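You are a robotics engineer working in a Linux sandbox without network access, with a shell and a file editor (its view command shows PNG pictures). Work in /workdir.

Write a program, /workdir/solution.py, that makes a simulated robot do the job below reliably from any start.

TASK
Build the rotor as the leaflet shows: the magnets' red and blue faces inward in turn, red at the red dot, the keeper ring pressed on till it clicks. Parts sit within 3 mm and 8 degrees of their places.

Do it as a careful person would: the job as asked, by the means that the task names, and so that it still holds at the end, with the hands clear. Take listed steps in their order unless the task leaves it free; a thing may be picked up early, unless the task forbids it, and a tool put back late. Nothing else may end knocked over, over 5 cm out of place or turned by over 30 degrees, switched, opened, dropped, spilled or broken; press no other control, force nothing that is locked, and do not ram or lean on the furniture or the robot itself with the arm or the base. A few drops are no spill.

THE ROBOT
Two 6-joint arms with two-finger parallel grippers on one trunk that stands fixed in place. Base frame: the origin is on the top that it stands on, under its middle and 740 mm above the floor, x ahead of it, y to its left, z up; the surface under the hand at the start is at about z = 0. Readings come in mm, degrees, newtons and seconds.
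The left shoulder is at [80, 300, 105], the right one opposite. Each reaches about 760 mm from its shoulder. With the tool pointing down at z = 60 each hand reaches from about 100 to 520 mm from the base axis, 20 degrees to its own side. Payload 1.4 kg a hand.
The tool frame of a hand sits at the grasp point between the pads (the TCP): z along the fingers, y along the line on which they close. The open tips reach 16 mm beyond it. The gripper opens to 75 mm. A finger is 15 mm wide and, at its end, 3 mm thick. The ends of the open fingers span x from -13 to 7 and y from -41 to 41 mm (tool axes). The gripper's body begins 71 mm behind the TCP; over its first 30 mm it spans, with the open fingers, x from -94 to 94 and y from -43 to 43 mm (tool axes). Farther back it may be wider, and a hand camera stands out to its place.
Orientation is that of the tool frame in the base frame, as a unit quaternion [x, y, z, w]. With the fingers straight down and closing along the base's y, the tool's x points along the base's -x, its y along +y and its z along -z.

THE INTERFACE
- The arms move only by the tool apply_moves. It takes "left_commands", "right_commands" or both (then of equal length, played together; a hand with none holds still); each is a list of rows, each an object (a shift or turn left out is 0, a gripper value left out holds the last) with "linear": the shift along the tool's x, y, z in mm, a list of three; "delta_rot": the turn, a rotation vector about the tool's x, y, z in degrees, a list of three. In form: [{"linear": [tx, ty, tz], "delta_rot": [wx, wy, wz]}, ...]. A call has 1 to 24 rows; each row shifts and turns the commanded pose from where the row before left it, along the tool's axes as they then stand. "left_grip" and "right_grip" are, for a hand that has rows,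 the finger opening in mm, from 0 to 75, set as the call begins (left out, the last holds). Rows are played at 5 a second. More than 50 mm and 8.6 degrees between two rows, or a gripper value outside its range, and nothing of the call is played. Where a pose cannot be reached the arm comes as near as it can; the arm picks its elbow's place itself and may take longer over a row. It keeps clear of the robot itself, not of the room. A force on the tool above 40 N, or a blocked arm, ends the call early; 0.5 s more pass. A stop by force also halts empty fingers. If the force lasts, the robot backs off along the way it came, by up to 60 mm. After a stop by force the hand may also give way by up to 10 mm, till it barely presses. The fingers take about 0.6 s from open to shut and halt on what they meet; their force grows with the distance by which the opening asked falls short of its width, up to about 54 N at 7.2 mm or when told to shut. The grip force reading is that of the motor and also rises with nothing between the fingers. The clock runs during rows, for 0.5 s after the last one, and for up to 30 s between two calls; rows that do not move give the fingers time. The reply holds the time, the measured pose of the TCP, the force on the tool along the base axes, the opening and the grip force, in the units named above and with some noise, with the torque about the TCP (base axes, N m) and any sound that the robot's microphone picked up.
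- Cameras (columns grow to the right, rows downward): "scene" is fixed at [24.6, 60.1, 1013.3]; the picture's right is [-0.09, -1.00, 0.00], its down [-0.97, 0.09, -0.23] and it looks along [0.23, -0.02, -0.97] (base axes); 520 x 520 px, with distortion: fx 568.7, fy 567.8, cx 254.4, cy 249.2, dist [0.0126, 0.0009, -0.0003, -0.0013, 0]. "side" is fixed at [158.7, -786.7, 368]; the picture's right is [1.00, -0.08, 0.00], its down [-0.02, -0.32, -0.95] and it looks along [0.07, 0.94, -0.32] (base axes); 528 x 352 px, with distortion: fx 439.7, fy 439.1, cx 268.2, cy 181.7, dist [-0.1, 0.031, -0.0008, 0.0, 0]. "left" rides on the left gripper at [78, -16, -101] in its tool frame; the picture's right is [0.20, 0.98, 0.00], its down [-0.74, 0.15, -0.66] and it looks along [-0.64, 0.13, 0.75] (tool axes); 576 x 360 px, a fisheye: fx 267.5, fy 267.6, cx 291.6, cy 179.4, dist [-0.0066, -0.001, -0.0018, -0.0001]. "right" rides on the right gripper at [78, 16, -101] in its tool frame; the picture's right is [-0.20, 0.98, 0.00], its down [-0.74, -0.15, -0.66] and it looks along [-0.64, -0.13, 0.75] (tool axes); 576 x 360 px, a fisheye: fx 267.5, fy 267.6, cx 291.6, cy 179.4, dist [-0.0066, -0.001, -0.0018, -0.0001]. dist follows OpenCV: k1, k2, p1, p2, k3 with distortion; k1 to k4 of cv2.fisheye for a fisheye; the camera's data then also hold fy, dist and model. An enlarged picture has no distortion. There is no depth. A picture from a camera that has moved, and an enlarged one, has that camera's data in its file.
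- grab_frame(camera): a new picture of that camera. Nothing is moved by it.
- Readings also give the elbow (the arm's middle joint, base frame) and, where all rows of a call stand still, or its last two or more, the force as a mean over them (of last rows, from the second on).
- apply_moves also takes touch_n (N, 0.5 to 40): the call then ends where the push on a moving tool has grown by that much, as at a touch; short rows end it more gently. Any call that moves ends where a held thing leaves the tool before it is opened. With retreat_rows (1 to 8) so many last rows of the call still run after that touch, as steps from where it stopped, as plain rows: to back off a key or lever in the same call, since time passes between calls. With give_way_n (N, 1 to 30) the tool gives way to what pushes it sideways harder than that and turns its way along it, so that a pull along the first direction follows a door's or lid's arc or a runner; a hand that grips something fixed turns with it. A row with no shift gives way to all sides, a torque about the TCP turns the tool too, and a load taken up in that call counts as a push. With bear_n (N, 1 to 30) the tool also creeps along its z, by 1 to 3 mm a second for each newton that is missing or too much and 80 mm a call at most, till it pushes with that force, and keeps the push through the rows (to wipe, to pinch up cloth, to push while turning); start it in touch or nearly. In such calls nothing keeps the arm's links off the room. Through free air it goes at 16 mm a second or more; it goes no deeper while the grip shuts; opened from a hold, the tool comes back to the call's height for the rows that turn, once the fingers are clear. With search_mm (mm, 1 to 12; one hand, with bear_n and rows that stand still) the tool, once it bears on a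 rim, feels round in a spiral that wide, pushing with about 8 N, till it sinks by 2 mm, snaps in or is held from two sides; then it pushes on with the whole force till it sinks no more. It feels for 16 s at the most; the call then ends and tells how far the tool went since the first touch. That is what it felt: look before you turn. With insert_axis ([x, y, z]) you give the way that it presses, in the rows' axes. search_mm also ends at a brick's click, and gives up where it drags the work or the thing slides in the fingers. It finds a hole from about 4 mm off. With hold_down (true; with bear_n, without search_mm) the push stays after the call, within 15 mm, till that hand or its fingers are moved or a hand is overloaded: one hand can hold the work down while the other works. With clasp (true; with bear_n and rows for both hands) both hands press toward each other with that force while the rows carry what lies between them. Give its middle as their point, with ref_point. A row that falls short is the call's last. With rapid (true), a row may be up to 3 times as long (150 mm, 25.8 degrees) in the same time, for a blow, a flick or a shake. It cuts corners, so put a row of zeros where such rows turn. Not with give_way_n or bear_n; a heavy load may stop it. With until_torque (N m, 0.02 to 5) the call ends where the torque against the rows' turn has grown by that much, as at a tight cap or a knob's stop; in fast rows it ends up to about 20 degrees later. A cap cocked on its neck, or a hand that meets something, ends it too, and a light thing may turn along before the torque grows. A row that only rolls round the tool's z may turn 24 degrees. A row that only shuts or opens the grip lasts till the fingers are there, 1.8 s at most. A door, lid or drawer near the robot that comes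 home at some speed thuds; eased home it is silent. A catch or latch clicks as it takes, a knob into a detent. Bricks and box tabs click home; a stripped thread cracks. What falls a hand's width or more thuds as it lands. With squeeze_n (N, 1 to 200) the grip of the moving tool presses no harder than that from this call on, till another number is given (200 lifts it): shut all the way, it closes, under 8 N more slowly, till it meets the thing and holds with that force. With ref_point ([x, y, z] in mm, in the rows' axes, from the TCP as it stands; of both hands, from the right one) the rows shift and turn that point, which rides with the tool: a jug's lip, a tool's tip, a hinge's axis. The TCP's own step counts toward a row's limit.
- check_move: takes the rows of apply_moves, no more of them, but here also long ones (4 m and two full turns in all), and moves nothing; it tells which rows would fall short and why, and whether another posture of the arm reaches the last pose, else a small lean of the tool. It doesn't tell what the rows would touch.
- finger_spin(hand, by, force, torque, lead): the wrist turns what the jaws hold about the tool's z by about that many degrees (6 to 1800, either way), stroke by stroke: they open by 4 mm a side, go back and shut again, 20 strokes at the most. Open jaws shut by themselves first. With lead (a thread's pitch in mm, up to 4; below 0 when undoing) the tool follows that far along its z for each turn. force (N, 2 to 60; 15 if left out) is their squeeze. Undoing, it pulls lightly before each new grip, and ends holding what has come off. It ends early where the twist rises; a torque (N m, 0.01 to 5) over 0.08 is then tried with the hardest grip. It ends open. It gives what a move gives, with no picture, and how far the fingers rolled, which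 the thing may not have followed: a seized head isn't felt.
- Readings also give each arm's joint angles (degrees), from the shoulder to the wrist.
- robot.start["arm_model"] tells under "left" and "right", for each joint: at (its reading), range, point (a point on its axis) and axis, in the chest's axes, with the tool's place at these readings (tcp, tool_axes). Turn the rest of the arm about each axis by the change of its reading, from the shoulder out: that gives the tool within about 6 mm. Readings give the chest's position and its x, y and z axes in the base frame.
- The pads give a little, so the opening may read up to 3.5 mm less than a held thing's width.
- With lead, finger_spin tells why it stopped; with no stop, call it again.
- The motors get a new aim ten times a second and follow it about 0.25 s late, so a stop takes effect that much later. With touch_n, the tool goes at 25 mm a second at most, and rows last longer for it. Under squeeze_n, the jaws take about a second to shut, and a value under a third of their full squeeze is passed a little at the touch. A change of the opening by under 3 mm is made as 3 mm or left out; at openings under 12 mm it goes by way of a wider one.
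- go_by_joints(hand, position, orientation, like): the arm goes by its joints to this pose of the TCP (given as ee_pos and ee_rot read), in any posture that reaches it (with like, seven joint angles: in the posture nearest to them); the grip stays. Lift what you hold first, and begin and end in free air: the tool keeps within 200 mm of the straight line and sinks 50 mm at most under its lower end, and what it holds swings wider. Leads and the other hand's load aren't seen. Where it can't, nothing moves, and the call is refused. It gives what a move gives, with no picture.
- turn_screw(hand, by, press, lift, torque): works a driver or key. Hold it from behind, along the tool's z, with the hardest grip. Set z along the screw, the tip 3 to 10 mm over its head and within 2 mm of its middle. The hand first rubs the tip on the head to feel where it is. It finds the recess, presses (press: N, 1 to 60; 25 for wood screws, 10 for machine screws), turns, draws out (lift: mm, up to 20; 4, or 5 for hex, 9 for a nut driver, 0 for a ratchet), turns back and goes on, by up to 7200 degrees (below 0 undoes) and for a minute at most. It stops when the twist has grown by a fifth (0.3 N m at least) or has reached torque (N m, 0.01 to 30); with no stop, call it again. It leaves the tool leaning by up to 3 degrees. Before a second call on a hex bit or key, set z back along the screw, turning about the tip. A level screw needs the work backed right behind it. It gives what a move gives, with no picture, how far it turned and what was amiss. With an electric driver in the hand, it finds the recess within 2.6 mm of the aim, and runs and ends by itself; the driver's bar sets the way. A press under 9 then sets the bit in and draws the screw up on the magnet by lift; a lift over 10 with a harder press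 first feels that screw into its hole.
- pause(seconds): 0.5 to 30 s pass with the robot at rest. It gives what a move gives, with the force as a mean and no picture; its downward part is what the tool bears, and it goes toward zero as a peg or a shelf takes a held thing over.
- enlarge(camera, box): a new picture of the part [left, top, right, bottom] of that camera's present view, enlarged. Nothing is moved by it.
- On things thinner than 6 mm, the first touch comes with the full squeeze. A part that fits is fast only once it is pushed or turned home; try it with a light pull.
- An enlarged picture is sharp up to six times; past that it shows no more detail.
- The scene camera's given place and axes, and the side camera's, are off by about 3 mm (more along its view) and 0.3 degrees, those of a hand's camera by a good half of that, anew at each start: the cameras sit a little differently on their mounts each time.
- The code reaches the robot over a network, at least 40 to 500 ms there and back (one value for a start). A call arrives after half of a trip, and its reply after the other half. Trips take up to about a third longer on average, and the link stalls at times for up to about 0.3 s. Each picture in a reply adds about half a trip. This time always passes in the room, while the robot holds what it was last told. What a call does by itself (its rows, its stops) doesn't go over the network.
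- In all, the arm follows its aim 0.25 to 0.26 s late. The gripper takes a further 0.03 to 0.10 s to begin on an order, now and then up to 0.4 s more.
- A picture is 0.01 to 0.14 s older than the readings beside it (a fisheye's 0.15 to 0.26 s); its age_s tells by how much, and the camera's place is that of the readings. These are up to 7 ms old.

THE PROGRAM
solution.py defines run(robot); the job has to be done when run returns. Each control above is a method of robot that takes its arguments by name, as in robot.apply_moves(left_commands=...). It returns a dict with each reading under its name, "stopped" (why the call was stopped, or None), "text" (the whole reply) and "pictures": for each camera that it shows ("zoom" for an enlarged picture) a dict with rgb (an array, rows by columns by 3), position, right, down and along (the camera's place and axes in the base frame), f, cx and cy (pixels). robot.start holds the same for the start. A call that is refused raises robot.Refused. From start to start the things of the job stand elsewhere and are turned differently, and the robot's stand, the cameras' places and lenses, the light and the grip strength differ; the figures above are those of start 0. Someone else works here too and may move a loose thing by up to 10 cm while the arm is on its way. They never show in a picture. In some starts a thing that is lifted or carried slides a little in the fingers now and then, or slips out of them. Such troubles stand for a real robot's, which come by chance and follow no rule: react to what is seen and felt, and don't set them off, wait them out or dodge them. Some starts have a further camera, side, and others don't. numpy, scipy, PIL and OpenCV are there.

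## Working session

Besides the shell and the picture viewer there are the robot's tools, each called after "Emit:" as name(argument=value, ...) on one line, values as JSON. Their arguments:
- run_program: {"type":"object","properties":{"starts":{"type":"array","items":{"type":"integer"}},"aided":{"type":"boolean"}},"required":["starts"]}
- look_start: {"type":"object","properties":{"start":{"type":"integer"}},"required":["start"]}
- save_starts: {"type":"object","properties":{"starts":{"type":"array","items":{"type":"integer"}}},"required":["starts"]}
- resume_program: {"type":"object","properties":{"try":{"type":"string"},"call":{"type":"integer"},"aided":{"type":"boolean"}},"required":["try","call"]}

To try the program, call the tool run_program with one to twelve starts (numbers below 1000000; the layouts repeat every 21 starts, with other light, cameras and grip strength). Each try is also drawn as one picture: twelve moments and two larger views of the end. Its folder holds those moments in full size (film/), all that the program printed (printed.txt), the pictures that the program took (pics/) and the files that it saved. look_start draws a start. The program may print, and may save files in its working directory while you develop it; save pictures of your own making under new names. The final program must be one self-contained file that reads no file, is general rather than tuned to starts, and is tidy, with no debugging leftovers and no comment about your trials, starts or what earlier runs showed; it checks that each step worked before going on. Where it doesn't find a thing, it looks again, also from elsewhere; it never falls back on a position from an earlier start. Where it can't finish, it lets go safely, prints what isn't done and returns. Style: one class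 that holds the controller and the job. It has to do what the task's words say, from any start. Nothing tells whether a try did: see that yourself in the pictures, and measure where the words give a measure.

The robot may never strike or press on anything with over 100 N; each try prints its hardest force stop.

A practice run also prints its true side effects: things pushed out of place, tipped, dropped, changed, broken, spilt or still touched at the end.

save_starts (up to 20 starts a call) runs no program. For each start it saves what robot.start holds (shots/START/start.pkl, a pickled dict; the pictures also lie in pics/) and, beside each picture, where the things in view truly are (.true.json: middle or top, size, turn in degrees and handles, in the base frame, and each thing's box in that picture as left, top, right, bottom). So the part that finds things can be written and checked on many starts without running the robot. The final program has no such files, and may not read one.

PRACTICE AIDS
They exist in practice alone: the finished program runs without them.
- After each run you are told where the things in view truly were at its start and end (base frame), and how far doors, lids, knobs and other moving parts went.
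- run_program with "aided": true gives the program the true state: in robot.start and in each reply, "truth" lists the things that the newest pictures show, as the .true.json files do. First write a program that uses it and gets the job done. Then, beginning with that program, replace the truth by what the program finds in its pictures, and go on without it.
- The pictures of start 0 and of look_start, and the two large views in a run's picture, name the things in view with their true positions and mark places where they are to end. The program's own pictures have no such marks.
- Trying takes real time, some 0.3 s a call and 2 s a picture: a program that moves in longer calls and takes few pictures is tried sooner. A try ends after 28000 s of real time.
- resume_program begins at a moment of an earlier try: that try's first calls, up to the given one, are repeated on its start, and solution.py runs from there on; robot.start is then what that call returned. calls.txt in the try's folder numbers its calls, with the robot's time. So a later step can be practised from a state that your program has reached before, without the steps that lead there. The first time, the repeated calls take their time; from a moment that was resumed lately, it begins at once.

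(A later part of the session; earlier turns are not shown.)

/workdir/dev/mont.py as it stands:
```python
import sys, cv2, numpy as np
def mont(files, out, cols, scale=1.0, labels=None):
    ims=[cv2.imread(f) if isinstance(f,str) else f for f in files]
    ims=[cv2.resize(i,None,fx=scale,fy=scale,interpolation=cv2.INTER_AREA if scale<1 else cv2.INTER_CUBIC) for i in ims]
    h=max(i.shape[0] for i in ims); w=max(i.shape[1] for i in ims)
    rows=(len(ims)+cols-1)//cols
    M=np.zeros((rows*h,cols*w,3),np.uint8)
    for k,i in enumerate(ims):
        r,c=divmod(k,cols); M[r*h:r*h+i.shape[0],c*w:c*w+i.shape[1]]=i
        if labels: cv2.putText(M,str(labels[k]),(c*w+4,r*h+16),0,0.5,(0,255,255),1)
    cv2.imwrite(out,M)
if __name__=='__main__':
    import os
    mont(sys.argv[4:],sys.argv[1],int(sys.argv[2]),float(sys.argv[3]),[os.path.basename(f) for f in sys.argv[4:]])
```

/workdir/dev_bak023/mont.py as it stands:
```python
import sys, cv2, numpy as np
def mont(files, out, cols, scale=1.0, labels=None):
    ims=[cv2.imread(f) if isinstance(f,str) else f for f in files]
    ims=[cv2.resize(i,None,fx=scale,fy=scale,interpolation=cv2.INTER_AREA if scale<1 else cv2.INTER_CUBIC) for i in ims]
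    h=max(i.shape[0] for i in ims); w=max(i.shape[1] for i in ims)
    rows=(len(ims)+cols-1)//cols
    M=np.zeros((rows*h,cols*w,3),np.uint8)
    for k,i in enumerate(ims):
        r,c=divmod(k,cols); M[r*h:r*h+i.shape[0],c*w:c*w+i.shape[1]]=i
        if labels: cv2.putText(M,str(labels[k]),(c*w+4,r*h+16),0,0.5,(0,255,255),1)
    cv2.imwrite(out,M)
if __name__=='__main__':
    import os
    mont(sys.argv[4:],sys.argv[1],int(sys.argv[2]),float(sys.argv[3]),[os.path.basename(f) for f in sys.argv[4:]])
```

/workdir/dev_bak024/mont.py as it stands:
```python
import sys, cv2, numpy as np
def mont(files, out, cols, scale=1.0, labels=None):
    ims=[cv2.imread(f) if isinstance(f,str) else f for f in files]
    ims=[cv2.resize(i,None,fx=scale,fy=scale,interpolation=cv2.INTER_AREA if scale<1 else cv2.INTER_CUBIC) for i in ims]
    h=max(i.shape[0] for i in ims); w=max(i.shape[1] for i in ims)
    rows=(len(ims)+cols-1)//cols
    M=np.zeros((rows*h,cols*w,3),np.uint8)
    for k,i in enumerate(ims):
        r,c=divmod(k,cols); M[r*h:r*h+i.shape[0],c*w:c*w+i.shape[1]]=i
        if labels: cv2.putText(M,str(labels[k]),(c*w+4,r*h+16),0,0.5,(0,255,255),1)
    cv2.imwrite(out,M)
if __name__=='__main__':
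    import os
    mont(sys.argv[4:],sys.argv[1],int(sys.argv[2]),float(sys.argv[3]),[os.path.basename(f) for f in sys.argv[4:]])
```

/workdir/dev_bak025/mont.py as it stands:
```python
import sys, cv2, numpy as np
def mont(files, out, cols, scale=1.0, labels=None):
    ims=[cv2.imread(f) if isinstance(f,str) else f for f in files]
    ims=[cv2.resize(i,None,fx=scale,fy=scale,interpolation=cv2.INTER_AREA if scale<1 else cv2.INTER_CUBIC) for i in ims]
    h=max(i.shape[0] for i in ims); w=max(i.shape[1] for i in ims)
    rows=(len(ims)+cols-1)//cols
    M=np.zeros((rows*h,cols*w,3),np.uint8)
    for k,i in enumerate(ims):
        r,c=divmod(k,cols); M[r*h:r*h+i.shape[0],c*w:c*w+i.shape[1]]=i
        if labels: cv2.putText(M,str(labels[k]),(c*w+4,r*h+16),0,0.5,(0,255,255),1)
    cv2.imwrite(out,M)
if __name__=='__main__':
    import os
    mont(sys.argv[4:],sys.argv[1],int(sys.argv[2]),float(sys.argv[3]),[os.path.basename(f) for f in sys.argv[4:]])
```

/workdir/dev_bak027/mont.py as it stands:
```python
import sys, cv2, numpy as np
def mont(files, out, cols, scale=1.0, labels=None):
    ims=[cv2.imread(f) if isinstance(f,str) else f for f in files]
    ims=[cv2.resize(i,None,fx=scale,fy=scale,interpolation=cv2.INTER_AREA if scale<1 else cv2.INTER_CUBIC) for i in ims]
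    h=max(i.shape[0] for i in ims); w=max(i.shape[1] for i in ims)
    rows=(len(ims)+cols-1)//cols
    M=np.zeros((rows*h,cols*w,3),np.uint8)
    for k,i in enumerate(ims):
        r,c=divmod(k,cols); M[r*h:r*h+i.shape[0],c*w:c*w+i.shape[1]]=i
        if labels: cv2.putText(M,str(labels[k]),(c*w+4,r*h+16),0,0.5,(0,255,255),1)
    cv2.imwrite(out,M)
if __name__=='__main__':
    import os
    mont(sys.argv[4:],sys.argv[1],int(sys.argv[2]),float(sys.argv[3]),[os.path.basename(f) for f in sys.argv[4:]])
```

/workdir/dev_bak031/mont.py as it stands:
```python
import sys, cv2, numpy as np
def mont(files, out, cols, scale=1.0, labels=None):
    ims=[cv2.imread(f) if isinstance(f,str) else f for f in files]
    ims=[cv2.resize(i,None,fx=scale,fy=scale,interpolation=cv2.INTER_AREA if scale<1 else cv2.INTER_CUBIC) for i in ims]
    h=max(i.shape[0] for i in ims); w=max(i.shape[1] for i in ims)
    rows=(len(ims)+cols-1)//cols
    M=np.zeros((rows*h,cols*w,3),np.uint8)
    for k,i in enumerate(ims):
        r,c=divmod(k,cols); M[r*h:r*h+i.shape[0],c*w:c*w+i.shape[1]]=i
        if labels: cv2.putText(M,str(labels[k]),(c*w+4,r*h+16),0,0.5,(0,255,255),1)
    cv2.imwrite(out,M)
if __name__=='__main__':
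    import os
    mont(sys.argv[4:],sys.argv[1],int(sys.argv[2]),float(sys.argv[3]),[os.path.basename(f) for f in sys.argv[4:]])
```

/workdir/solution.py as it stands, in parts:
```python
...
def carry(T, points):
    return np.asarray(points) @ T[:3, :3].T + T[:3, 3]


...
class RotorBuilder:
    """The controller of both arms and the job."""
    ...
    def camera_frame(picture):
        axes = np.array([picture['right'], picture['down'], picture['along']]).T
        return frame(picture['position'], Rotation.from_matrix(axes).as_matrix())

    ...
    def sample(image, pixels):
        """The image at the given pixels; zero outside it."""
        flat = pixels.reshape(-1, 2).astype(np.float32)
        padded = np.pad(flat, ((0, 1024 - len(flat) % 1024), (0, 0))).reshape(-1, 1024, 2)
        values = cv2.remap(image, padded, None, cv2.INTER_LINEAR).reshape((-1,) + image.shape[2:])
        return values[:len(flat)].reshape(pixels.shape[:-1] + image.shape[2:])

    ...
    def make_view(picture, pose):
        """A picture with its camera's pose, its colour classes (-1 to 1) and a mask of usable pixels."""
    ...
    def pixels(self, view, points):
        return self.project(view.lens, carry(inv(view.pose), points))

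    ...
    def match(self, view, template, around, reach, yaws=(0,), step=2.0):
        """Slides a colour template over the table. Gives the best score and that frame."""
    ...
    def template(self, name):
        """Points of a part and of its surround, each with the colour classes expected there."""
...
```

View /workdir/runs/033_start65/film.png

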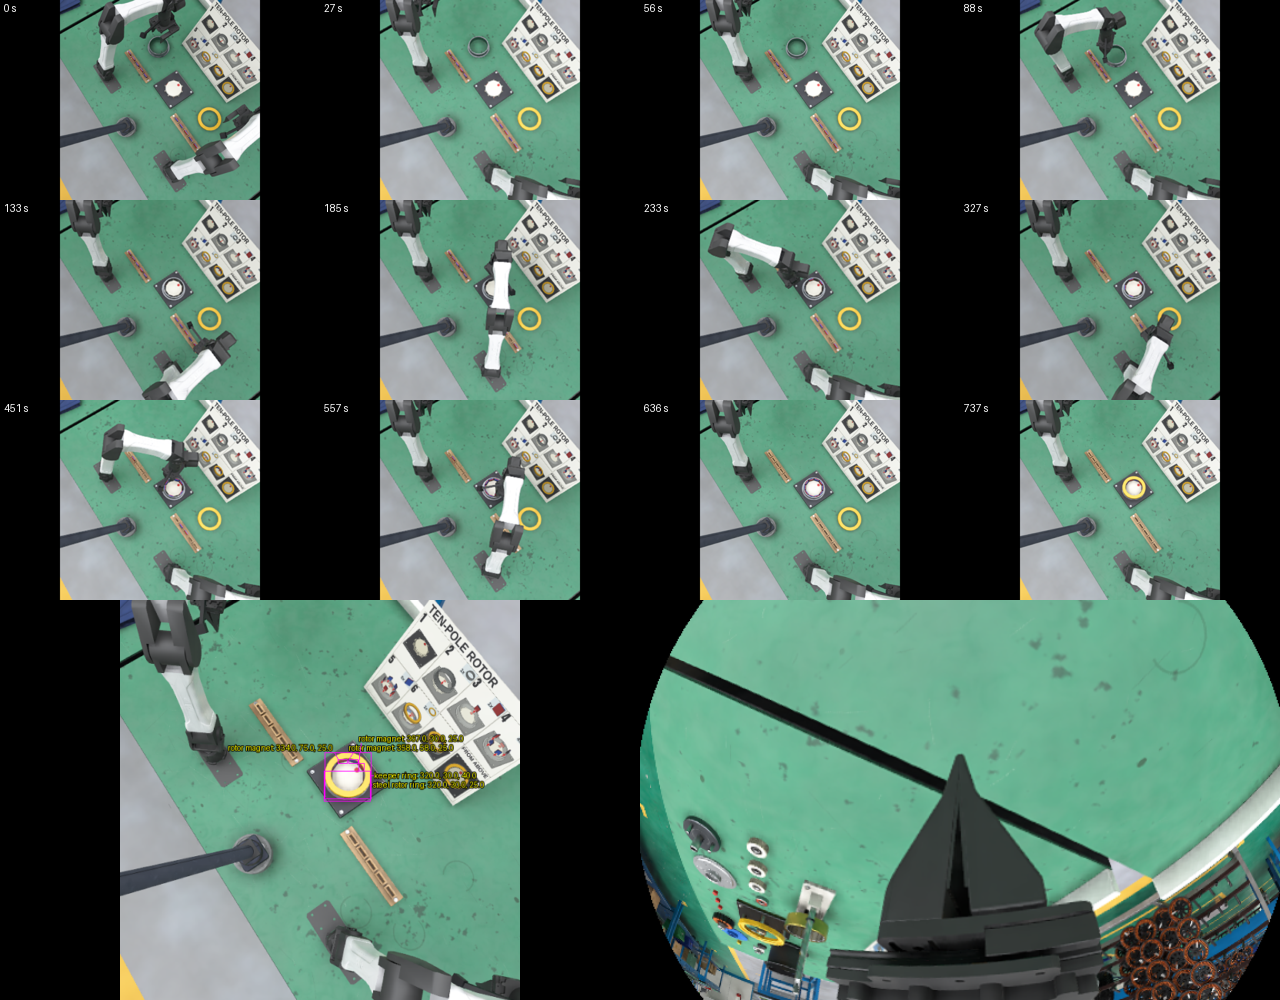

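Emit:
run_program(starts=[72,73,74,76,77,78,79,80,81,96,107,129])

```text
start 72: the program ran to its end; ended at 540 s after 382 calls; force stops 0; side effects: none; picture: runs/035_start72/film.png
truly, at the start (base frame, mm): steel rotor ring middle [366.0, 214.0, 15.0], turned 46.0 degrees; rotor magnet middle [235.0, 335.0, 20.0], turned -90.0 degrees; rotor magnet middle [235.0, 295.0, 20.0], turned -90.0 degrees; rotor magnet middle [235.0, 255.0, 20.0], turned 90.0 degrees; rotor magnet middle [235.0, 215.0, 20.0], turned -90.0 degrees; rotor magnet middle [235.0, 175.0, 20.0], turned 90.0 degrees; rotor magnet middle [235.0, -115.0, 20.0], turned 90.0 degrees; rotor magnet middle [235.0, -155.0, 20.0], turned 90.0 degrees; rotor magnet middle [235.0, -195.0, 20.0], turned -90.0 degrees; rotor magnet middle [235.0, -235.0, 20.0], turned 90.0 degrees; rotor magnet middle [235.0, -275.0, 20.0], turned -90.0 degrees; keeper ring middle [405.0, -187.0, 6.0], turned -60.0 degrees; leaflet middle [615.0, -102.0, 133.0], turned -91.0 degrees
truly, at the end (base frame, mm): steel rotor ring middle [320.0, 30.0, 25.0], turned 20.0 degrees; rotor magnet middle [358.0, 58.0, 25.0], turned 126.0 degrees; rotor magnet middle [335.0, 75.0, 25.0], turned -18.0 degrees; rotor magnet middle [367.0, 30.0, 25.0], turned -90.0 degrees; rotor magnet middle [282.0, 58.0, 25.0], turned 54.0 degrees; rotor magnet middle [358.0, 2.0, 25.0], turned 54.0 degrees; rotor magnet middle [306.0, -15.0, 25.0], turned -19.0 degrees; rotor magnet middle [273.0, 30.0, 25.0], turned -89.0 degrees; rotor magnet middle [281.0, 2.0, 25.0], turned 126.0 degrees; rotor magnet middle [334.0, -15.0, 25.0], turned -162.0 degrees; keeper ring middle [320.0, 30.0, 40.0], turned -43.0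 degrees
The rotor is built.

start 73: the program ran to its end; ended at 542 s after 402 calls; force stops 0; side effects: none; picture: runs/035_start73/film.png
truly, at the start (base frame, mm): steel rotor ring middle [357.0, 211.0, 15.0], turned 132.0 degrees; rotor magnet middle [235.0, 335.0, 20.0], turned -90.0 degrees; rotor magnet middle [235.0, 295.0, 20.0], turned -90.0 degrees; rotor magnet middle [235.0, 255.0, 20.0], turned 90.0 degrees; rotor magnet middle [235.0, 215.0, 20.0], turned -90.0 degrees; rotor magnet middle [235.0, 175.0, 20.0], turned 90.0 degrees; rotor magnet middle [235.0, -115.0, 20.0], turned 90.0 degrees; rotor magnet middle [235.0, -155.0, 20.0], turned 90.0 degrees; rotor magnet middle [235.0, -195.0, 20.0], turned -90.0 degrees; rotor magnet middle [235.0, -235.0, 20.0], turned 90.0 degrees; rotor magnet middle [235.0, -275.0, 20.0], turned -90.0 degrees; keeper ring middle [372.0, -178.0, 6.0], turned 133.0 degrees; leaflet middle [642.0, 12.0, 133.0], turned -86.0 degrees
truly, at the end (base frame, mm): steel rotor ring middle [320.0, 30.0, 25.0], turned 105.0 degrees; rotor magnet middle [358.0, 58.0, 25.0], turned 126.0 degrees; rotor magnet middle [305.0, 75.0, 25.0], turned -161.0 degrees; rotor magnet middle [335.0, 75.0, 25.0], turned -17.0 degrees; rotor magnet middle [367.0, 30.0, 25.0], turned -90.0 degrees; rotor magnet middle [282.0, 58.0, 25.0], turned 54.0 degrees; rotor magnet middle [359.0, 2.0, 25.0], turned 54.0 degrees; rotor magnet middle [305.0, -15.0, 25.0], turned -18.0 degrees; rotor magnet middle [273.0, 30.0, 25.0], turned -90.0 degrees; rotor magnet middle [282.0, 2.0, 25.0], turned 126.0 degrees; rotor magnet middle [334.0, -15.0, 25.0], turned -162.0 degrees; keeper ring middle [320.0, 30.0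, 40.0], turned 144.0 degrees; long axle middle [235.0, -965.0, 101.0], turned -90.0 degrees
The rotor is built.

start 74: the program ran to its end; ended at 596 s after 404 calls; force stops 0; side effects: none; picture: runs/035_start74/film.png
truly, at the start (base frame, mm): steel rotor ring middle [369.0, 199.0, 15.0], turned 82.0 degrees; rotor magnet middle [235.0, 335.0, 20.0], turned -90.0 degrees; rotor magnet middle [235.0, 295.0, 20.0], turned -90.0 degrees; rotor magnet middle [235.0, 255.0, 20.0], turned 90.0 degrees; rotor magnet middle [235.0, 215.0, 20.0], turned -90.0 degrees; rotor magnet middle [235.0, 175.0, 20.0], turned 90.0 degrees; rotor magnet middle [235.0, -115.0, 20.0], turned 90.0 degrees; rotor magnet middle [235.0, -155.0, 20.0], turned 90.0 degrees; rotor magnet middle [235.0, -195.0, 20.0], turned -90.0 degrees; rotor magnet middle [235.0, -235.0, 20.0], turned 90.0 degrees; rotor magnet middle [235.0, -275.0, 20.0], turned -90.0 degrees; keeper ring middle [413.0, -166.0, 6.0], turned -135.0 degrees; leaflet middle [648.0, -45.0, 133.0], turned -87.0 degrees
truly, at the end (base frame, mm): steel rotor ring middle [320.0, 30.0, 25.0], turned 49.0 degrees; rotor magnet middle [358.0, 2.0, 25.0], turned 54.0 degrees; rotor magnet middle [335.0, 75.0, 25.0], turned -19.0 degrees; rotor magnet middle [367.0, 30.0, 25.0], turned -91.0 degrees; rotor magnet middle [282.0, 58.0, 25.0], turned 54.0 degrees; rotor magnet middle [282.0, 2.0, 25.0], turned 126.0 degrees; rotor magnet middle [305.0, -14.0, 25.0], turned -18.0 degrees; rotor magnet middle [273.0, 30.0, 25.0], turned -90.0 degrees; rotor magnet middle [335.0, -15.0, 25.0], turned -163.0 degrees; rotor magnet middle [358.0, 58.0, 25.0], turned 125.0 degrees; keeper ring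 middle [320.0, 30.0, 40.0], turned -119.0 degrees
The rotor is built.

start 76: the program ran to its end; ended at 644 s after 393 calls; force stops 0; side effects: none; picture: runs/035_start76/film.png
truly, at the start (base frame, mm): steel rotor ring middle [412.0, 272.0, 15.0], turned 107.0 degrees; rotor magnet middle [235.0, 335.0, 20.0], turned -90.0 degrees; rotor magnet middle [235.0, 295.0, 20.0], turned -90.0 degrees; rotor magnet middle [235.0, 255.0, 20.0], turned 90.0 degrees; rotor magnet middle [235.0, 215.0, 20.0], turned -90.0 degrees; rotor magnet middle [235.0, 175.0, 20.0], turned 90.0 degrees; rotor magnet middle [235.0, -115.0, 20.0], turned 90.0 degrees; rotor magnet middle [235.0, -155.0, 20.0], turned 90.0 degrees; rotor magnet middle [235.0, -195.0, 20.0], turned -90.0 degrees; rotor magnet middle [235.0, -235.0, 20.0], turned 90.0 degrees; rotor magnet middle [235.0, -275.0, 20.0], turned -90.0 degrees; keeper ring middle [406.0, -172.0, 6.0], turned 68.0 degrees; leaflet middle [620.0, -57.0, 133.0], turned -93.0 degrees
truly, at the end (base frame, mm): steel rotor ring middle [320.0, 30.0, 25.0], turned 68.0 degrees; rotor magnet middle [358.0, 57.0, 25.0], turned 126.0 degrees; rotor magnet middle [306.0, 75.0, 25.0], turned -162.0 degrees; rotor magnet middle [335.0, 75.0, 25.0], turned -18.0 degrees; rotor magnet middle [367.0, 30.0, 25.0], turned -90.0 degrees; rotor magnet middle [282.0, 58.0, 25.0], turned 54.0 degrees; rotor magnet middle [358.0, 2.0, 25.0], turned 54.0 degrees; rotor magnet middle [305.0, -15.0, 25.0], turned -18.0 degrees; rotor magnet middle [281.0, 2.0, 25.0], turned 126.0 degrees; rotor magnet middle [334.0, -15.0, 25.0], turned -162.0 degrees; keeper ring middle [320.0, 30.0, 40.0], turned 82.0 degrees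; long axle middle [235.0, -965.0, 101.0], turned -90.0 degrees
The rotor is built.

start 77: the program ran to its end; ended at 605 s after 445 calls; force stops 0; side effects: none; picture: runs/035_start77/film.png
truly, at the start (base frame, mm): steel rotor ring middle [379.0, 267.0, 15.0], turned -133.0 degrees; rotor magnet middle [235.0, 335.0, 20.0], turned -90.0 degrees; rotor magnet middle [235.0, 295.0, 20.0], turned -90.0 degrees; rotor magnet middle [235.0, 255.0, 20.0], turned 90.0 degrees; rotor magnet middle [235.0, 215.0, 20.0], turned -90.0 degrees; rotor magnet middle [235.0, 175.0, 20.0], turned 90.0 degrees; rotor magnet middle [235.0, -115.0, 20.0], turned 90.0 degrees; rotor magnet middle [235.0, -155.0, 20.0], turned 90.0 degrees; rotor magnet middle [235.0, -195.0, 20.0], turned -90.0 degrees; rotor magnet middle [235.0, -235.0, 20.0], turned 90.0 degrees; rotor magnet middle [235.0, -275.0, 20.0], turned -90.0 degrees; keeper ring middle [387.0, -170.0, 6.0], turned -154.0 degrees; leaflet middle [628.0, -91.0, 133.0], turned -87.0 degrees
truly, at the end (base frame, mm): steel rotor ring middle [320.0, 30.0, 25.0], turned -170.0 degrees; rotor magnet middle [358.0, 58.0, 25.0], turned 126.0 degrees; rotor magnet middle [334.0, 75.0, 25.0], turned -17.0 degrees; rotor magnet middle [367.0, 30.0, 25.0], turned -90.0 degrees; rotor magnet middle [358.0, 2.0, 25.0], turned 54.0 degrees; rotor magnet middle [306.0, -15.0, 25.0], turned -17.0 degrees; rotor magnet middle [273.0, 30.0, 25.0], turned -90.0 degrees; rotor magnet middle [281.0, 2.0, 25.0], turned 126.0 degrees; rotor magnet middle [334.0, -15.0, 25.0], turned -162.0 degrees; keeper ring middle [320.0, 30.0, 40.0], turned -141.0 degrees; long axle middle [235.0, -965.0, 101.0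], turned -90.0 degrees
The rotor is built.

start 78: the program ran to its end; ended at 643 s after 446 calls; force stops 0; side effects: none; picture: runs/035_start78/film.png
truly, at the start (base frame, mm): steel rotor ring middle [399.0, 268.0, 15.0], turned -145.0 degrees; rotor magnet middle [235.0, 335.0, 20.0], turned -90.0 degrees; rotor magnet middle [235.0, 295.0, 20.0], turned -90.0 degrees; rotor magnet middle [235.0, 255.0, 20.0], turned 90.0 degrees; rotor magnet middle [235.0, 215.0, 20.0], turned -90.0 degrees; rotor magnet middle [235.0, 175.0, 20.0], turned 90.0 degrees; rotor magnet middle [235.0, -115.0, 20.0], turned 90.0 degrees; rotor magnet middle [235.0, -155.0, 20.0], turned 90.0 degrees; rotor magnet middle [235.0, -195.0, 20.0], turned -90.0 degrees; rotor magnet middle [235.0, -235.0, 20.0], turned 90.0 degrees; rotor magnet middle [235.0, -275.0, 20.0], turned -90.0 degrees; keeper ring middle [393.0, -158.0, 6.0], turned -50.0 degrees; leaflet middle [628.0, -1.0, 133.0], turned -84.0 degrees
truly, at the end (base frame, mm): steel rotor ring middle [320.0, 30.0, 25.0], turned 176.0 degrees; rotor magnet middle [358.0, 58.0, 25.0], turned 126.0 degrees; rotor magnet middle [335.0, 75.0, 25.0], turned -18.0 degrees; rotor magnet middle [367.0, 30.0, 25.0], turned -90.0 degrees; rotor magnet middle [282.0, 58.0, 25.0], turned 54.0 degrees; rotor magnet middle [359.0, 2.0, 25.0], turned 55.0 degrees; rotor magnet middle [305.0, -15.0, 25.0], turned -17.0 degrees; rotor magnet middle [273.0, 30.0, 25.0], turned -90.0 degrees; rotor magnet middle [282.0, 3.0, 25.0], turned 126.0 degrees; rotor magnet middle [335.0, -15.0, 25.0], turned -162.0 degrees; keeper ring middle [320.0, 30.0, 40.0], turned -109.0 degrees
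The rotor is built.

start 79: the program ran to its end; ended at 642 s after 398 calls; force stops 0; side effects: none; picture: runs/035_start79/film.png
truly, at the start (base frame, mm): steel rotor ring middle [379.0, 251.0, 15.0], turned -97.0 degrees; rotor magnet middle [235.0, 335.0, 20.0], turned -90.0 degrees; rotor magnet middle [235.0, 295.0, 20.0], turned -90.0 degrees; rotor magnet middle [235.0, 255.0, 20.0], turned 90.0 degrees; rotor magnet middle [235.0, 215.0, 20.0], turned -90.0 degrees; rotor magnet middle [235.0, 175.0, 20.0], turned 90.0 degrees; rotor magnet middle [235.0, -115.0, 20.0], turned 90.0 degrees; rotor magnet middle [235.0, -155.0, 20.0], turned 90.0 degrees; rotor magnet middle [235.0, -195.0, 20.0], turned -90.0 degrees; rotor magnet middle [235.0, -235.0, 20.0], turned 90.0 degrees; rotor magnet middle [235.0, -275.0, 20.0], turned -90.0 degrees; keeper ring middle [350.0, -258.0, 6.0], turned 123.0 degrees; leaflet middle [618.0, -4.0, 133.0], turned -102.0 degrees
truly, at the end (base frame, mm): steel rotor ring middle [320.0, 30.0, 25.0], turned -131.0 degrees; rotor magnet middle [358.0, 58.0, 25.0], turned 125.0 degrees; rotor magnet middle [358.0, 2.0, 25.0], turned 54.0 degrees; rotor magnet middle [334.0, 75.0, 25.0], turned -18.0 degrees; rotor magnet middle [282.0, 2.0, 25.0], turned 126.0 degrees; rotor magnet middle [306.0, -15.0, 25.0], turned -18.0 degrees; rotor magnet middle [273.0, 30.0, 25.0], turned -89.0 degrees; rotor magnet middle [367.0, 30.0, 25.0], turned -90.0 degrees; rotor magnet middle [335.0, -15.0, 25.0], turned -162.0 degrees; keeper ring middle [320.0, 30.0, 40.0], turned 150.0 degrees
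The rotor is built.

start 80: the program ran to its end; ended at 640 s after 404 calls; force stops 0; side effects: none; picture: runs/035_start80/film.png
truly, at the start (base frame, mm): steel rotor ring middle [404.0, 231.0, 15.0], turned 33.0 degrees; rotor magnet middle [235.0, 335.0, 20.0], turned -90.0 degrees; rotor magnet middle [235.0, 295.0, 20.0], turned -90.0 degrees; rotor magnet middle [235.0, 255.0, 20.0], turned 90.0 degrees; rotor magnet middle [235.0, 215.0, 20.0], turned -90.0 degrees; rotor magnet middle [235.0, 175.0, 20.0], turned 90.0 degrees; rotor magnet middle [235.0, -115.0, 20.0], turned 90.0 degrees; rotor magnet middle [235.0, -155.0, 20.0], turned 90.0 degrees; rotor magnet middle [235.0, -195.0, 20.0], turned -90.0 degrees; rotor magnet middle [235.0, -235.0, 20.0], turned 90.0 degrees; rotor magnet middle [235.0, -275.0, 20.0], turned -90.0 degrees; keeper ring middle [388.0, -226.0, 6.0], turned 26.0 degrees; leaflet middle [651.0, -15.0, 133.0], turned -97.0 degrees
truly, at the end (base frame, mm): steel rotor ring middle [320.0, 30.0, 25.0], turned 2.0 degrees; rotor magnet middle [306.0, 75.0, 25.0], turned -163.0 degrees; rotor magnet middle [358.0, 58.0, 25.0], turned 126.0 degrees; rotor magnet middle [335.0, 75.0, 25.0], turned -18.0 degrees; rotor magnet middle [367.0, 30.0, 25.0], turned -90.0 degrees; rotor magnet middle [282.0, 58.0, 25.0], turned 54.0 degrees; rotor magnet middle [358.0, 3.0, 25.0], turned 53.0 degrees; rotor magnet middle [305.0, -15.0, 25.0], turned -18.0 degrees; rotor magnet middle [273.0, 30.0, 25.0], turned -89.0 degrees; rotor magnet middle [335.0, -15.0, 25.0], turned -162.0 degrees; rotor magnet middle [281.0, 2.0, 25.0], turned 126.0 degrees; keeper ring middle [320.0, 30.0, 40.0], turned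 51.0 degrees; long axle middle [235.0, -965.0, 101.0], turned -90.0 degrees
The rotor is built.

start 81: the program ran to its end; ended at 542 s after 400 calls; force stops 0; side effects: none; picture: runs/035_start81/film.png
truly, at the start (base frame, mm): steel rotor ring middle [407.0, 242.0, 15.0], turned -79.0 degrees; rotor magnet middle [235.0, 335.0, 20.0], turned -90.0 degrees; rotor magnet middle [235.0, 295.0, 20.0], turned -90.0 degrees; rotor magnet middle [235.0, 255.0, 20.0], turned 90.0 degrees; rotor magnet middle [235.0, 215.0, 20.0], turned -90.0 degrees; rotor magnet middle [235.0, 175.0, 20.0], turned 90.0 degrees; rotor magnet middle [235.0, -115.0, 20.0], turned 90.0 degrees; rotor magnet middle [235.0, -155.0, 20.0], turned 90.0 degrees; rotor magnet middle [235.0, -195.0, 20.0], turned -90.0 degrees; rotor magnet middle [235.0, -235.0, 20.0], turned 90.0 degrees; rotor magnet middle [235.0, -275.0, 20.0], turned -90.0 degrees; keeper ring middle [387.0, -160.0, 6.0], turned 98.0 degrees; leaflet middle [625.0, -75.0, 133.0], turned -79.0 degrees
truly, at the end (base frame, mm): steel rotor ring middle [320.0, 30.0, 25.0], turned -111.0 degrees; rotor magnet middle [358.0, 57.0, 25.0], turned 126.0 degrees; rotor magnet middle [358.0, 2.0, 25.0], turned 54.0 degrees; rotor magnet middle [305.0, 75.0, 25.0], turned -163.0 degrees; rotor magnet middle [367.0, 30.0, 25.0], turned -90.0 degrees; rotor magnet middle [282.0, 58.0, 25.0], turned 54.0 degrees; rotor magnet middle [281.0, 2.0, 25.0], turned 126.0 degrees; rotor magnet middle [305.0, -15.0, 25.0], turned -18.0 degrees; rotor magnet middle [273.0, 30.0, 25.0], turned -90.0 degrees; rotor magnet middle [334.0, 75.0, 25.0], turned -18.0 degrees; rotor magnet middle [335.0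, -15.0, 25.0], turned -162.0 degrees; keeper ring middle [320.0, 30.0, 40.0], turned 109.0 degrees
The rotor is built.

start 96: the program ran to its end; ended at 155 s after 55 calls; force stops 0; side effects: none; picture: runs/035_start96/film.png
truly, at the start (base frame, mm): steel rotor ring middle [357.0, 422.0, 15.0], turned 172.0 degrees; rotor magnet middle [235.0, 435.0, 20.0], turned -90.0 degrees; rotor magnet middle [235.0, 395.0, 20.0], turned -90.0 degrees; rotor magnet middle [235.0, 355.0, 20.0], turned 90.0 degrees; rotor magnet middle [235.0, 315.0, 20.0], turned -90.0 degrees; rotor magnet middle [235.0, 275.0, 20.0], turned 90.0 degrees; rotor magnet middle [235.0, -15.0, 20.0], turned 90.0 degrees; rotor magnet middle [235.0, -55.0, 20.0], turned 90.0 degrees; rotor magnet middle [235.0, -95.0, 20.0], turned -90.0 degrees; rotor magnet middle [235.0, -135.0, 20.0], turned 90.0 degrees; rotor magnet middle [235.0, -175.0, 20.0], turned -90.0 degrees; keeper ring middle [356.0, -85.0, 6.0], turned -46.0 degrees; leaflet middle [618.0, 14.0, 133.0], turned -90.0 degrees
truly, at the end (base frame, mm): steel rotor ring middle [357.0, 422.0, 15.0], turned 172.0 degrees; rotor magnet middle [235.0, 435.0, 20.0], turned -90.0 degrees; rotor magnet middle [235.0, 395.0, 20.0], turned -90.0 degrees; rotor magnet middle [235.0, 355.0, 20.0], turned 90.0 degrees; rotor magnet middle [235.0, 315.0, 20.0], turned -90.0 degrees; rotor magnet middle [235.0, 275.0, 20.0], turned 90.0 degrees; rotor magnet middle [235.0, -15.0, 20.0], turned 90.0 degrees; rotor magnet middle [235.0, -55.0, 20.0], turned 90.0 degrees; rotor magnet middle [235.0, -95.0, 20.0], turned -90.0 degrees; rotor magnet middle [235.0, -135.0, 20.0], turned 90.0 degrees; rotor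 magnet middle [235.0, -175.0, 20.0], turned -90.0 degrees; keeper ring middle [356.0, -85.0, 6.0], turned -46.0 degrees; long axle middle [235.0, -865.0, 101.0], turned -90.0 degrees; planet carrier middle [-5.0, -830.0, 19.0], turned -90.0 degrees; rotor bell middle [235.0, -950.0, 34.0], turned -90.0 degrees
Not done, with 0 of 10 magnets seated and the keeper not fast: the ring is no longer where it was.

start 107: the program ran to its end; ended at 574 s after 405 calls; force stops 0; side effects: none; picture: runs/035_start107/film.png
truly, at the start (base frame, mm): steel rotor ring middle [396.0, 283.0, 15.0], turned 35.0 degrees; rotor magnet middle [235.0, 335.0, 20.0], turned -90.0 degrees; rotor magnet middle [235.0, 295.0, 20.0], turned -90.0 degrees; rotor magnet middle [235.0, 255.0, 20.0], turned 90.0 degrees; rotor magnet middle [235.0, 215.0, 20.0], turned -90.0 degrees; rotor magnet middle [235.0, 175.0, 20.0], turned 90.0 degrees; rotor magnet middle [235.0, -115.0, 20.0], turned 90.0 degrees; rotor magnet middle [235.0, -155.0, 20.0], turned 90.0 degrees; rotor magnet middle [235.0, -195.0, 20.0], turned -90.0 degrees; rotor magnet middle [235.0, -235.0, 20.0], turned 90.0 degrees; rotor magnet middle [235.0, -275.0, 20.0], turned -90.0 degrees; keeper ring middle [381.0, -209.0, 6.0], turned -125.0 degrees; leaflet middle [611.0, 14.0, 133.0], turned -92.0 degrees
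truly, at the end (base frame, mm): steel rotor ring middle [320.0, 30.0, 25.0], turned -5.0 degrees; rotor magnet middle [358.0, 58.0, 25.0], turned 126.0 degrees; rotor magnet middle [359.0, 2.0, 25.0], turned 54.0 degrees; rotor magnet middle [335.0, 75.0, 25.0], turned -18.0 degrees; rotor magnet middle [306.0, 74.0, 25.0], turned -162.0 degrees; rotor magnet middle [282.0, 58.0, 25.0], turned 54.0 degrees; rotor magnet middle [282.0, 2.0, 25.0], turned 125.0 degrees; rotor magnet middle [306.0, -15.0, 25.0], turned -18.0 degrees; rotor magnet middle [273.0, 30.0, 25.0], turned -90.0 degrees; rotor magnet middle [367.0, 30.0, 25.0], turned -91.0 degrees; rotor magnet middle [334.0, -15.0, 25.0], turned -162.0 degrees; keeper ring middle [320.0, 30.0, 40.0], turned -106.0 degrees
The rotor is built.

start 129: the program ran to its end; ended at 494 s after 393 calls; force stops 0; side effects: none; picture: runs/035_start129/film.png
truly, at the start (base frame, mm): steel rotor ring middle [393.0, 279.0, 15.0], turned 171.0 degrees; rotor magnet middle [235.0, 385.0, 20.0], turned -90.0 degrees; rotor magnet middle [235.0, 345.0, 20.0], turned -90.0 degrees; rotor magnet middle [235.0, 305.0, 20.0], turned 90.0 degrees; rotor magnet middle [235.0, 265.0, 20.0], turned -90.0 degrees; rotor magnet middle [235.0, 225.0, 20.0], turned 90.0 degrees; rotor magnet middle [235.0, -65.0, 20.0], turned 90.0 degrees; rotor magnet middle [235.0, -105.0, 20.0], turned 90.0 degrees; rotor magnet middle [235.0, -145.0, 20.0], turned -90.0 degrees; rotor magnet middle [235.0, -185.0, 20.0], turned 90.0 degrees; rotor magnet middle [235.0, -225.0, 20.0], turned -90.0 degrees; keeper ring middle [384.0, -113.0, 6.0], turned 59.0 degrees; leaflet middle [641.0, -6.0, 133.0],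 turned -81.0 degrees
truly, at the end (base frame, mm): steel rotor ring middle [320.0, 80.0, 25.0], turned 132.0 degrees; rotor magnet middle [334.0, 35.0, 25.0], turned -162.0 degrees; rotor magnet middle [305.0, 125.0, 25.0], turned -162.0 degrees; rotor magnet middle [282.0, 108.0, 25.0], turned 54.0 degrees; rotor magnet middle [335.0, 125.0, 25.0], turned -19.0 degrees; rotor magnet middle [367.0, 80.0, 25.0], turned -90.0 degrees; rotor magnet middle [358.0, 107.0, 25.0], turned 126.0 degrees; rotor magnet middle [358.0, 52.0, 25.0], turned 54.0 degrees; rotor magnet middle [273.0, 80.0, 25.0], turned -89.0 degrees; rotor magnet middle [305.0, 35.0, 25.0], turned -18.0 degrees; rotor magnet middle [281.0, 52.0, 25.0], turned 126.0 degrees; keeper ring middle [320.0, 80.0, 40.0], turned 101.0 degrees; long axle middle [235.0, -915.0, 101.0], turned -90.0 degrees
The rotor is built.
```

```bash
cd /workdir && ls runs/035_start96/pics/*.png | xargs -n1 basename | tr '\n' ' '; echo; python3 - <<'E'
import sys,glob,os
sys.path.insert(0,'dev')
from mont import mont
f=sorted(glob.glob('runs/035_start96/pics/*.png'))
f=[x for x in f if 'zoom' not in x and 'side' not in x]
f=[f[2]]+f[6:14]
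mont(f,'dev/m2.png',3,0.85,[os.path.basename(x) for x in f])
E
```

```text
000_left.png 000_right.png 000_scene.png 000_side.png 002_scene.png 003_zoom.png 004_scene.png 005_zoom.png 006_scene.png 007_zoom.png 010_right.png 014_left.png 017_scene.png 021_left.png 027_scene.png 031_left.png 037_scene.png 041_right.png 047_scene.png 051_right.png 057_scene.png 061_right.png 066_scene.png 070_right.png 
```

View /workdir/dev/m2.png

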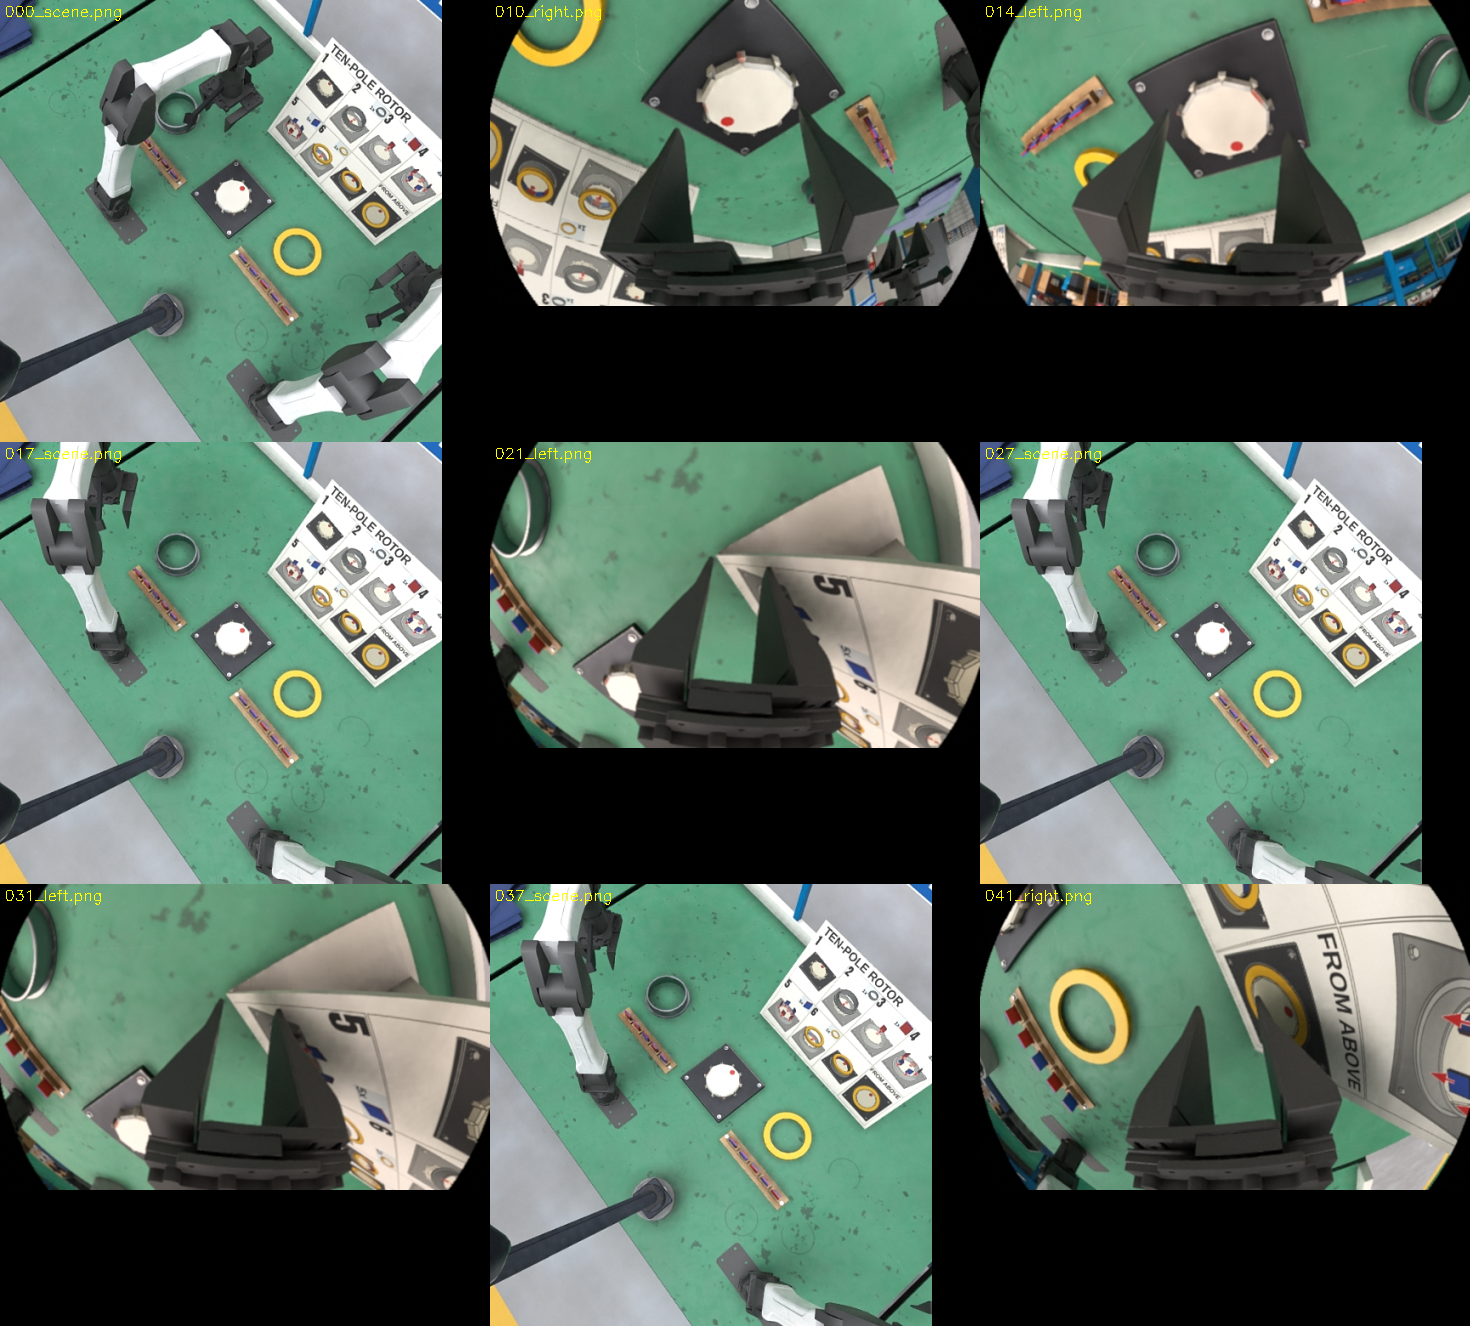

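```bash
cd /workdir && cat dev/t_scene.py | head -50; cat runs/035_start96/pics/017_scene.json; ls shots | wc -l; ls runs | wc -l
```

```text
import pickle,json,time,sys
src=open('dev/p1_head.py').read()+'class B:\n'+open('dev/p2_vision.py').read()
exec(src); B.dbg_fit=lambda *a:None
np.set_printoptions(suppress=True,precision=1,linewidth=170)
b=B(); b.filled=set(); b.ring_on=False
for i in range(20):
    st=pickle.load(open(f'shots/{i}/start.pkl','rb')); T=json.load(open(f'shots/{i}/pics/000_scene.true.json'))['things']; t=time.time()
    p=st['pictures']['scene']; v=b.make_view(p,b.camera_frame(p)); ms=np.array([x['centre'] for x in T if 'magnet' in x['name']])
    s,J=b.match(v,b.template('jig'),(350,0),300,range(0,360,10),3)
    J2,q=b.fit(v,b.jig_edges,J,[5,5,.1,.01,.01,5],6)
    o='%2d jig %.2f %.2f %s %.1f'%(i,s,q,J2[:2,3]-[0,ms[:,1].mean()],heading(J2[:,0]))
    for sg,m in ((1,ms[:5]),(-1,ms[5:])):
        s,F=b.match(v,b.template('rack'),J2[:2,3]+[-50,sg*230],160,range(-12,13,3))
        o+=' | rack %.2f %s %d'%(s,F[:2,3]-m.mean(0)[:2],heading(F[:,0]))
    for n in ('ring','keeper'):
        s,F=b.match(v,b.template(n),(350,0),520)
        o+=' | %s %.2f %s'%(n,s,F[:2,3]-[x['centre'][:2] for x in T if x['name'].startswith(n if n=='keeper' else 'steel')][0])
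    print(o,'%.1fs'%(time.time()-t),'side' in st['pictures'])
{"position": [76.5, -101.9, 1016.9], "right": [0.7792, -0.6267, 0.0], "down": [-0.6013, -0.7477, -0.2818], "along": [0.1766, 0.2196, -0.9595], "f": 474.9, "cx": 254.4, "cy": 249.2, "fy": 474.1, "dist": [0.0126, 0.0009, -0.0003, -0.0013, 0], "model": "radial", "age_s": 0.108}20
133
```

```bash
cd /workdir && cat > dev/t_ring.py <<'E'
import sys,json,cv2,numpy as np
sys.path.insert(0,'.')
import solution as S
def load(f):
    c=json.load(open(f[:-4]+'.json')); c['rgb']=cv2.imread(f)[:,:,::-1]
    if 'f' not in c: c['f']=c['fx']
    return c
B=S.RotorBuilder.__new__(S.RotorBuilder)
def view(f):
    p=load(f); return B.make_view(p,B.camera_frame(p))
if __name__=='__main__':
    d='runs/035_start96/pics/'
    v=view(d+'017_scene.png')
    t=B.template('ring')
    s,p=B.match(v,t,(350,0),520); print('plain',s,p[:2,3])
    s,p=B.match(v,t,(357,422),20); print('plain local',s,p[:2,3])
    pts,w=t
    g=B.sample(v.classes[:,:,-1].copy(),B.pixels(v,S.carry(p,pts)))
    k=0
    for n in (72,48,24,36,48): print(n,g[k:k+n].mean().round(2)); k+=n
    uv=B.pixels(v,np.array([[357,422,15.]]))[0].astype(int)
    crop=np.s_[uv[1]-45:uv[1]+45,uv[0]-45:uv[0]+45]
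    a=v.rgb[crop][:,:,::-1].astype(np.uint8); b=cv2.cvtColor(((v.classes[crop][:,:,-1]+1)*127).astype(np.uint8),cv2.COLOR_GRAY2BGR)
    start=load(d+'000_scene.png')
    change=abs(cv2.GaussianBlur(v.rgb-start['rgb'],(0,0),0.8)).max(2)
    full0=((v.classes[:,:,-1]+1)*127).astype(np.uint8)
    v.classes[:,:,-1]=np.maximum(v.classes[:,:,-1],np.clip((12-change)/4,-1,1))
    s,p=B.match(v,t,(350,0),520); print('change',s,p[:2,3])
    full1=((v.classes[:,:,-1]+1)*127).astype(np.uint8)
    top=cv2.resize(np.hstack([a,b]),(1040,520),interpolation=cv2.INTER_CUBIC)
    cv2.imwrite('dev/m.png',np.vstack([top,cv2.cvtColor(np.hstack([full0,full1]),cv2.COLOR_GRAY2BGR)]))
E
python3 dev/t_ring.py
```

```text
plain 0.6601875305175782 [358. 424.]
plain local 0.639017079671224 [359. 424.]
72 -0.58
48 -0.25
24 1.0
36 1.0
48 0.86
change 0.3812310791015625 [582. 182.]
```

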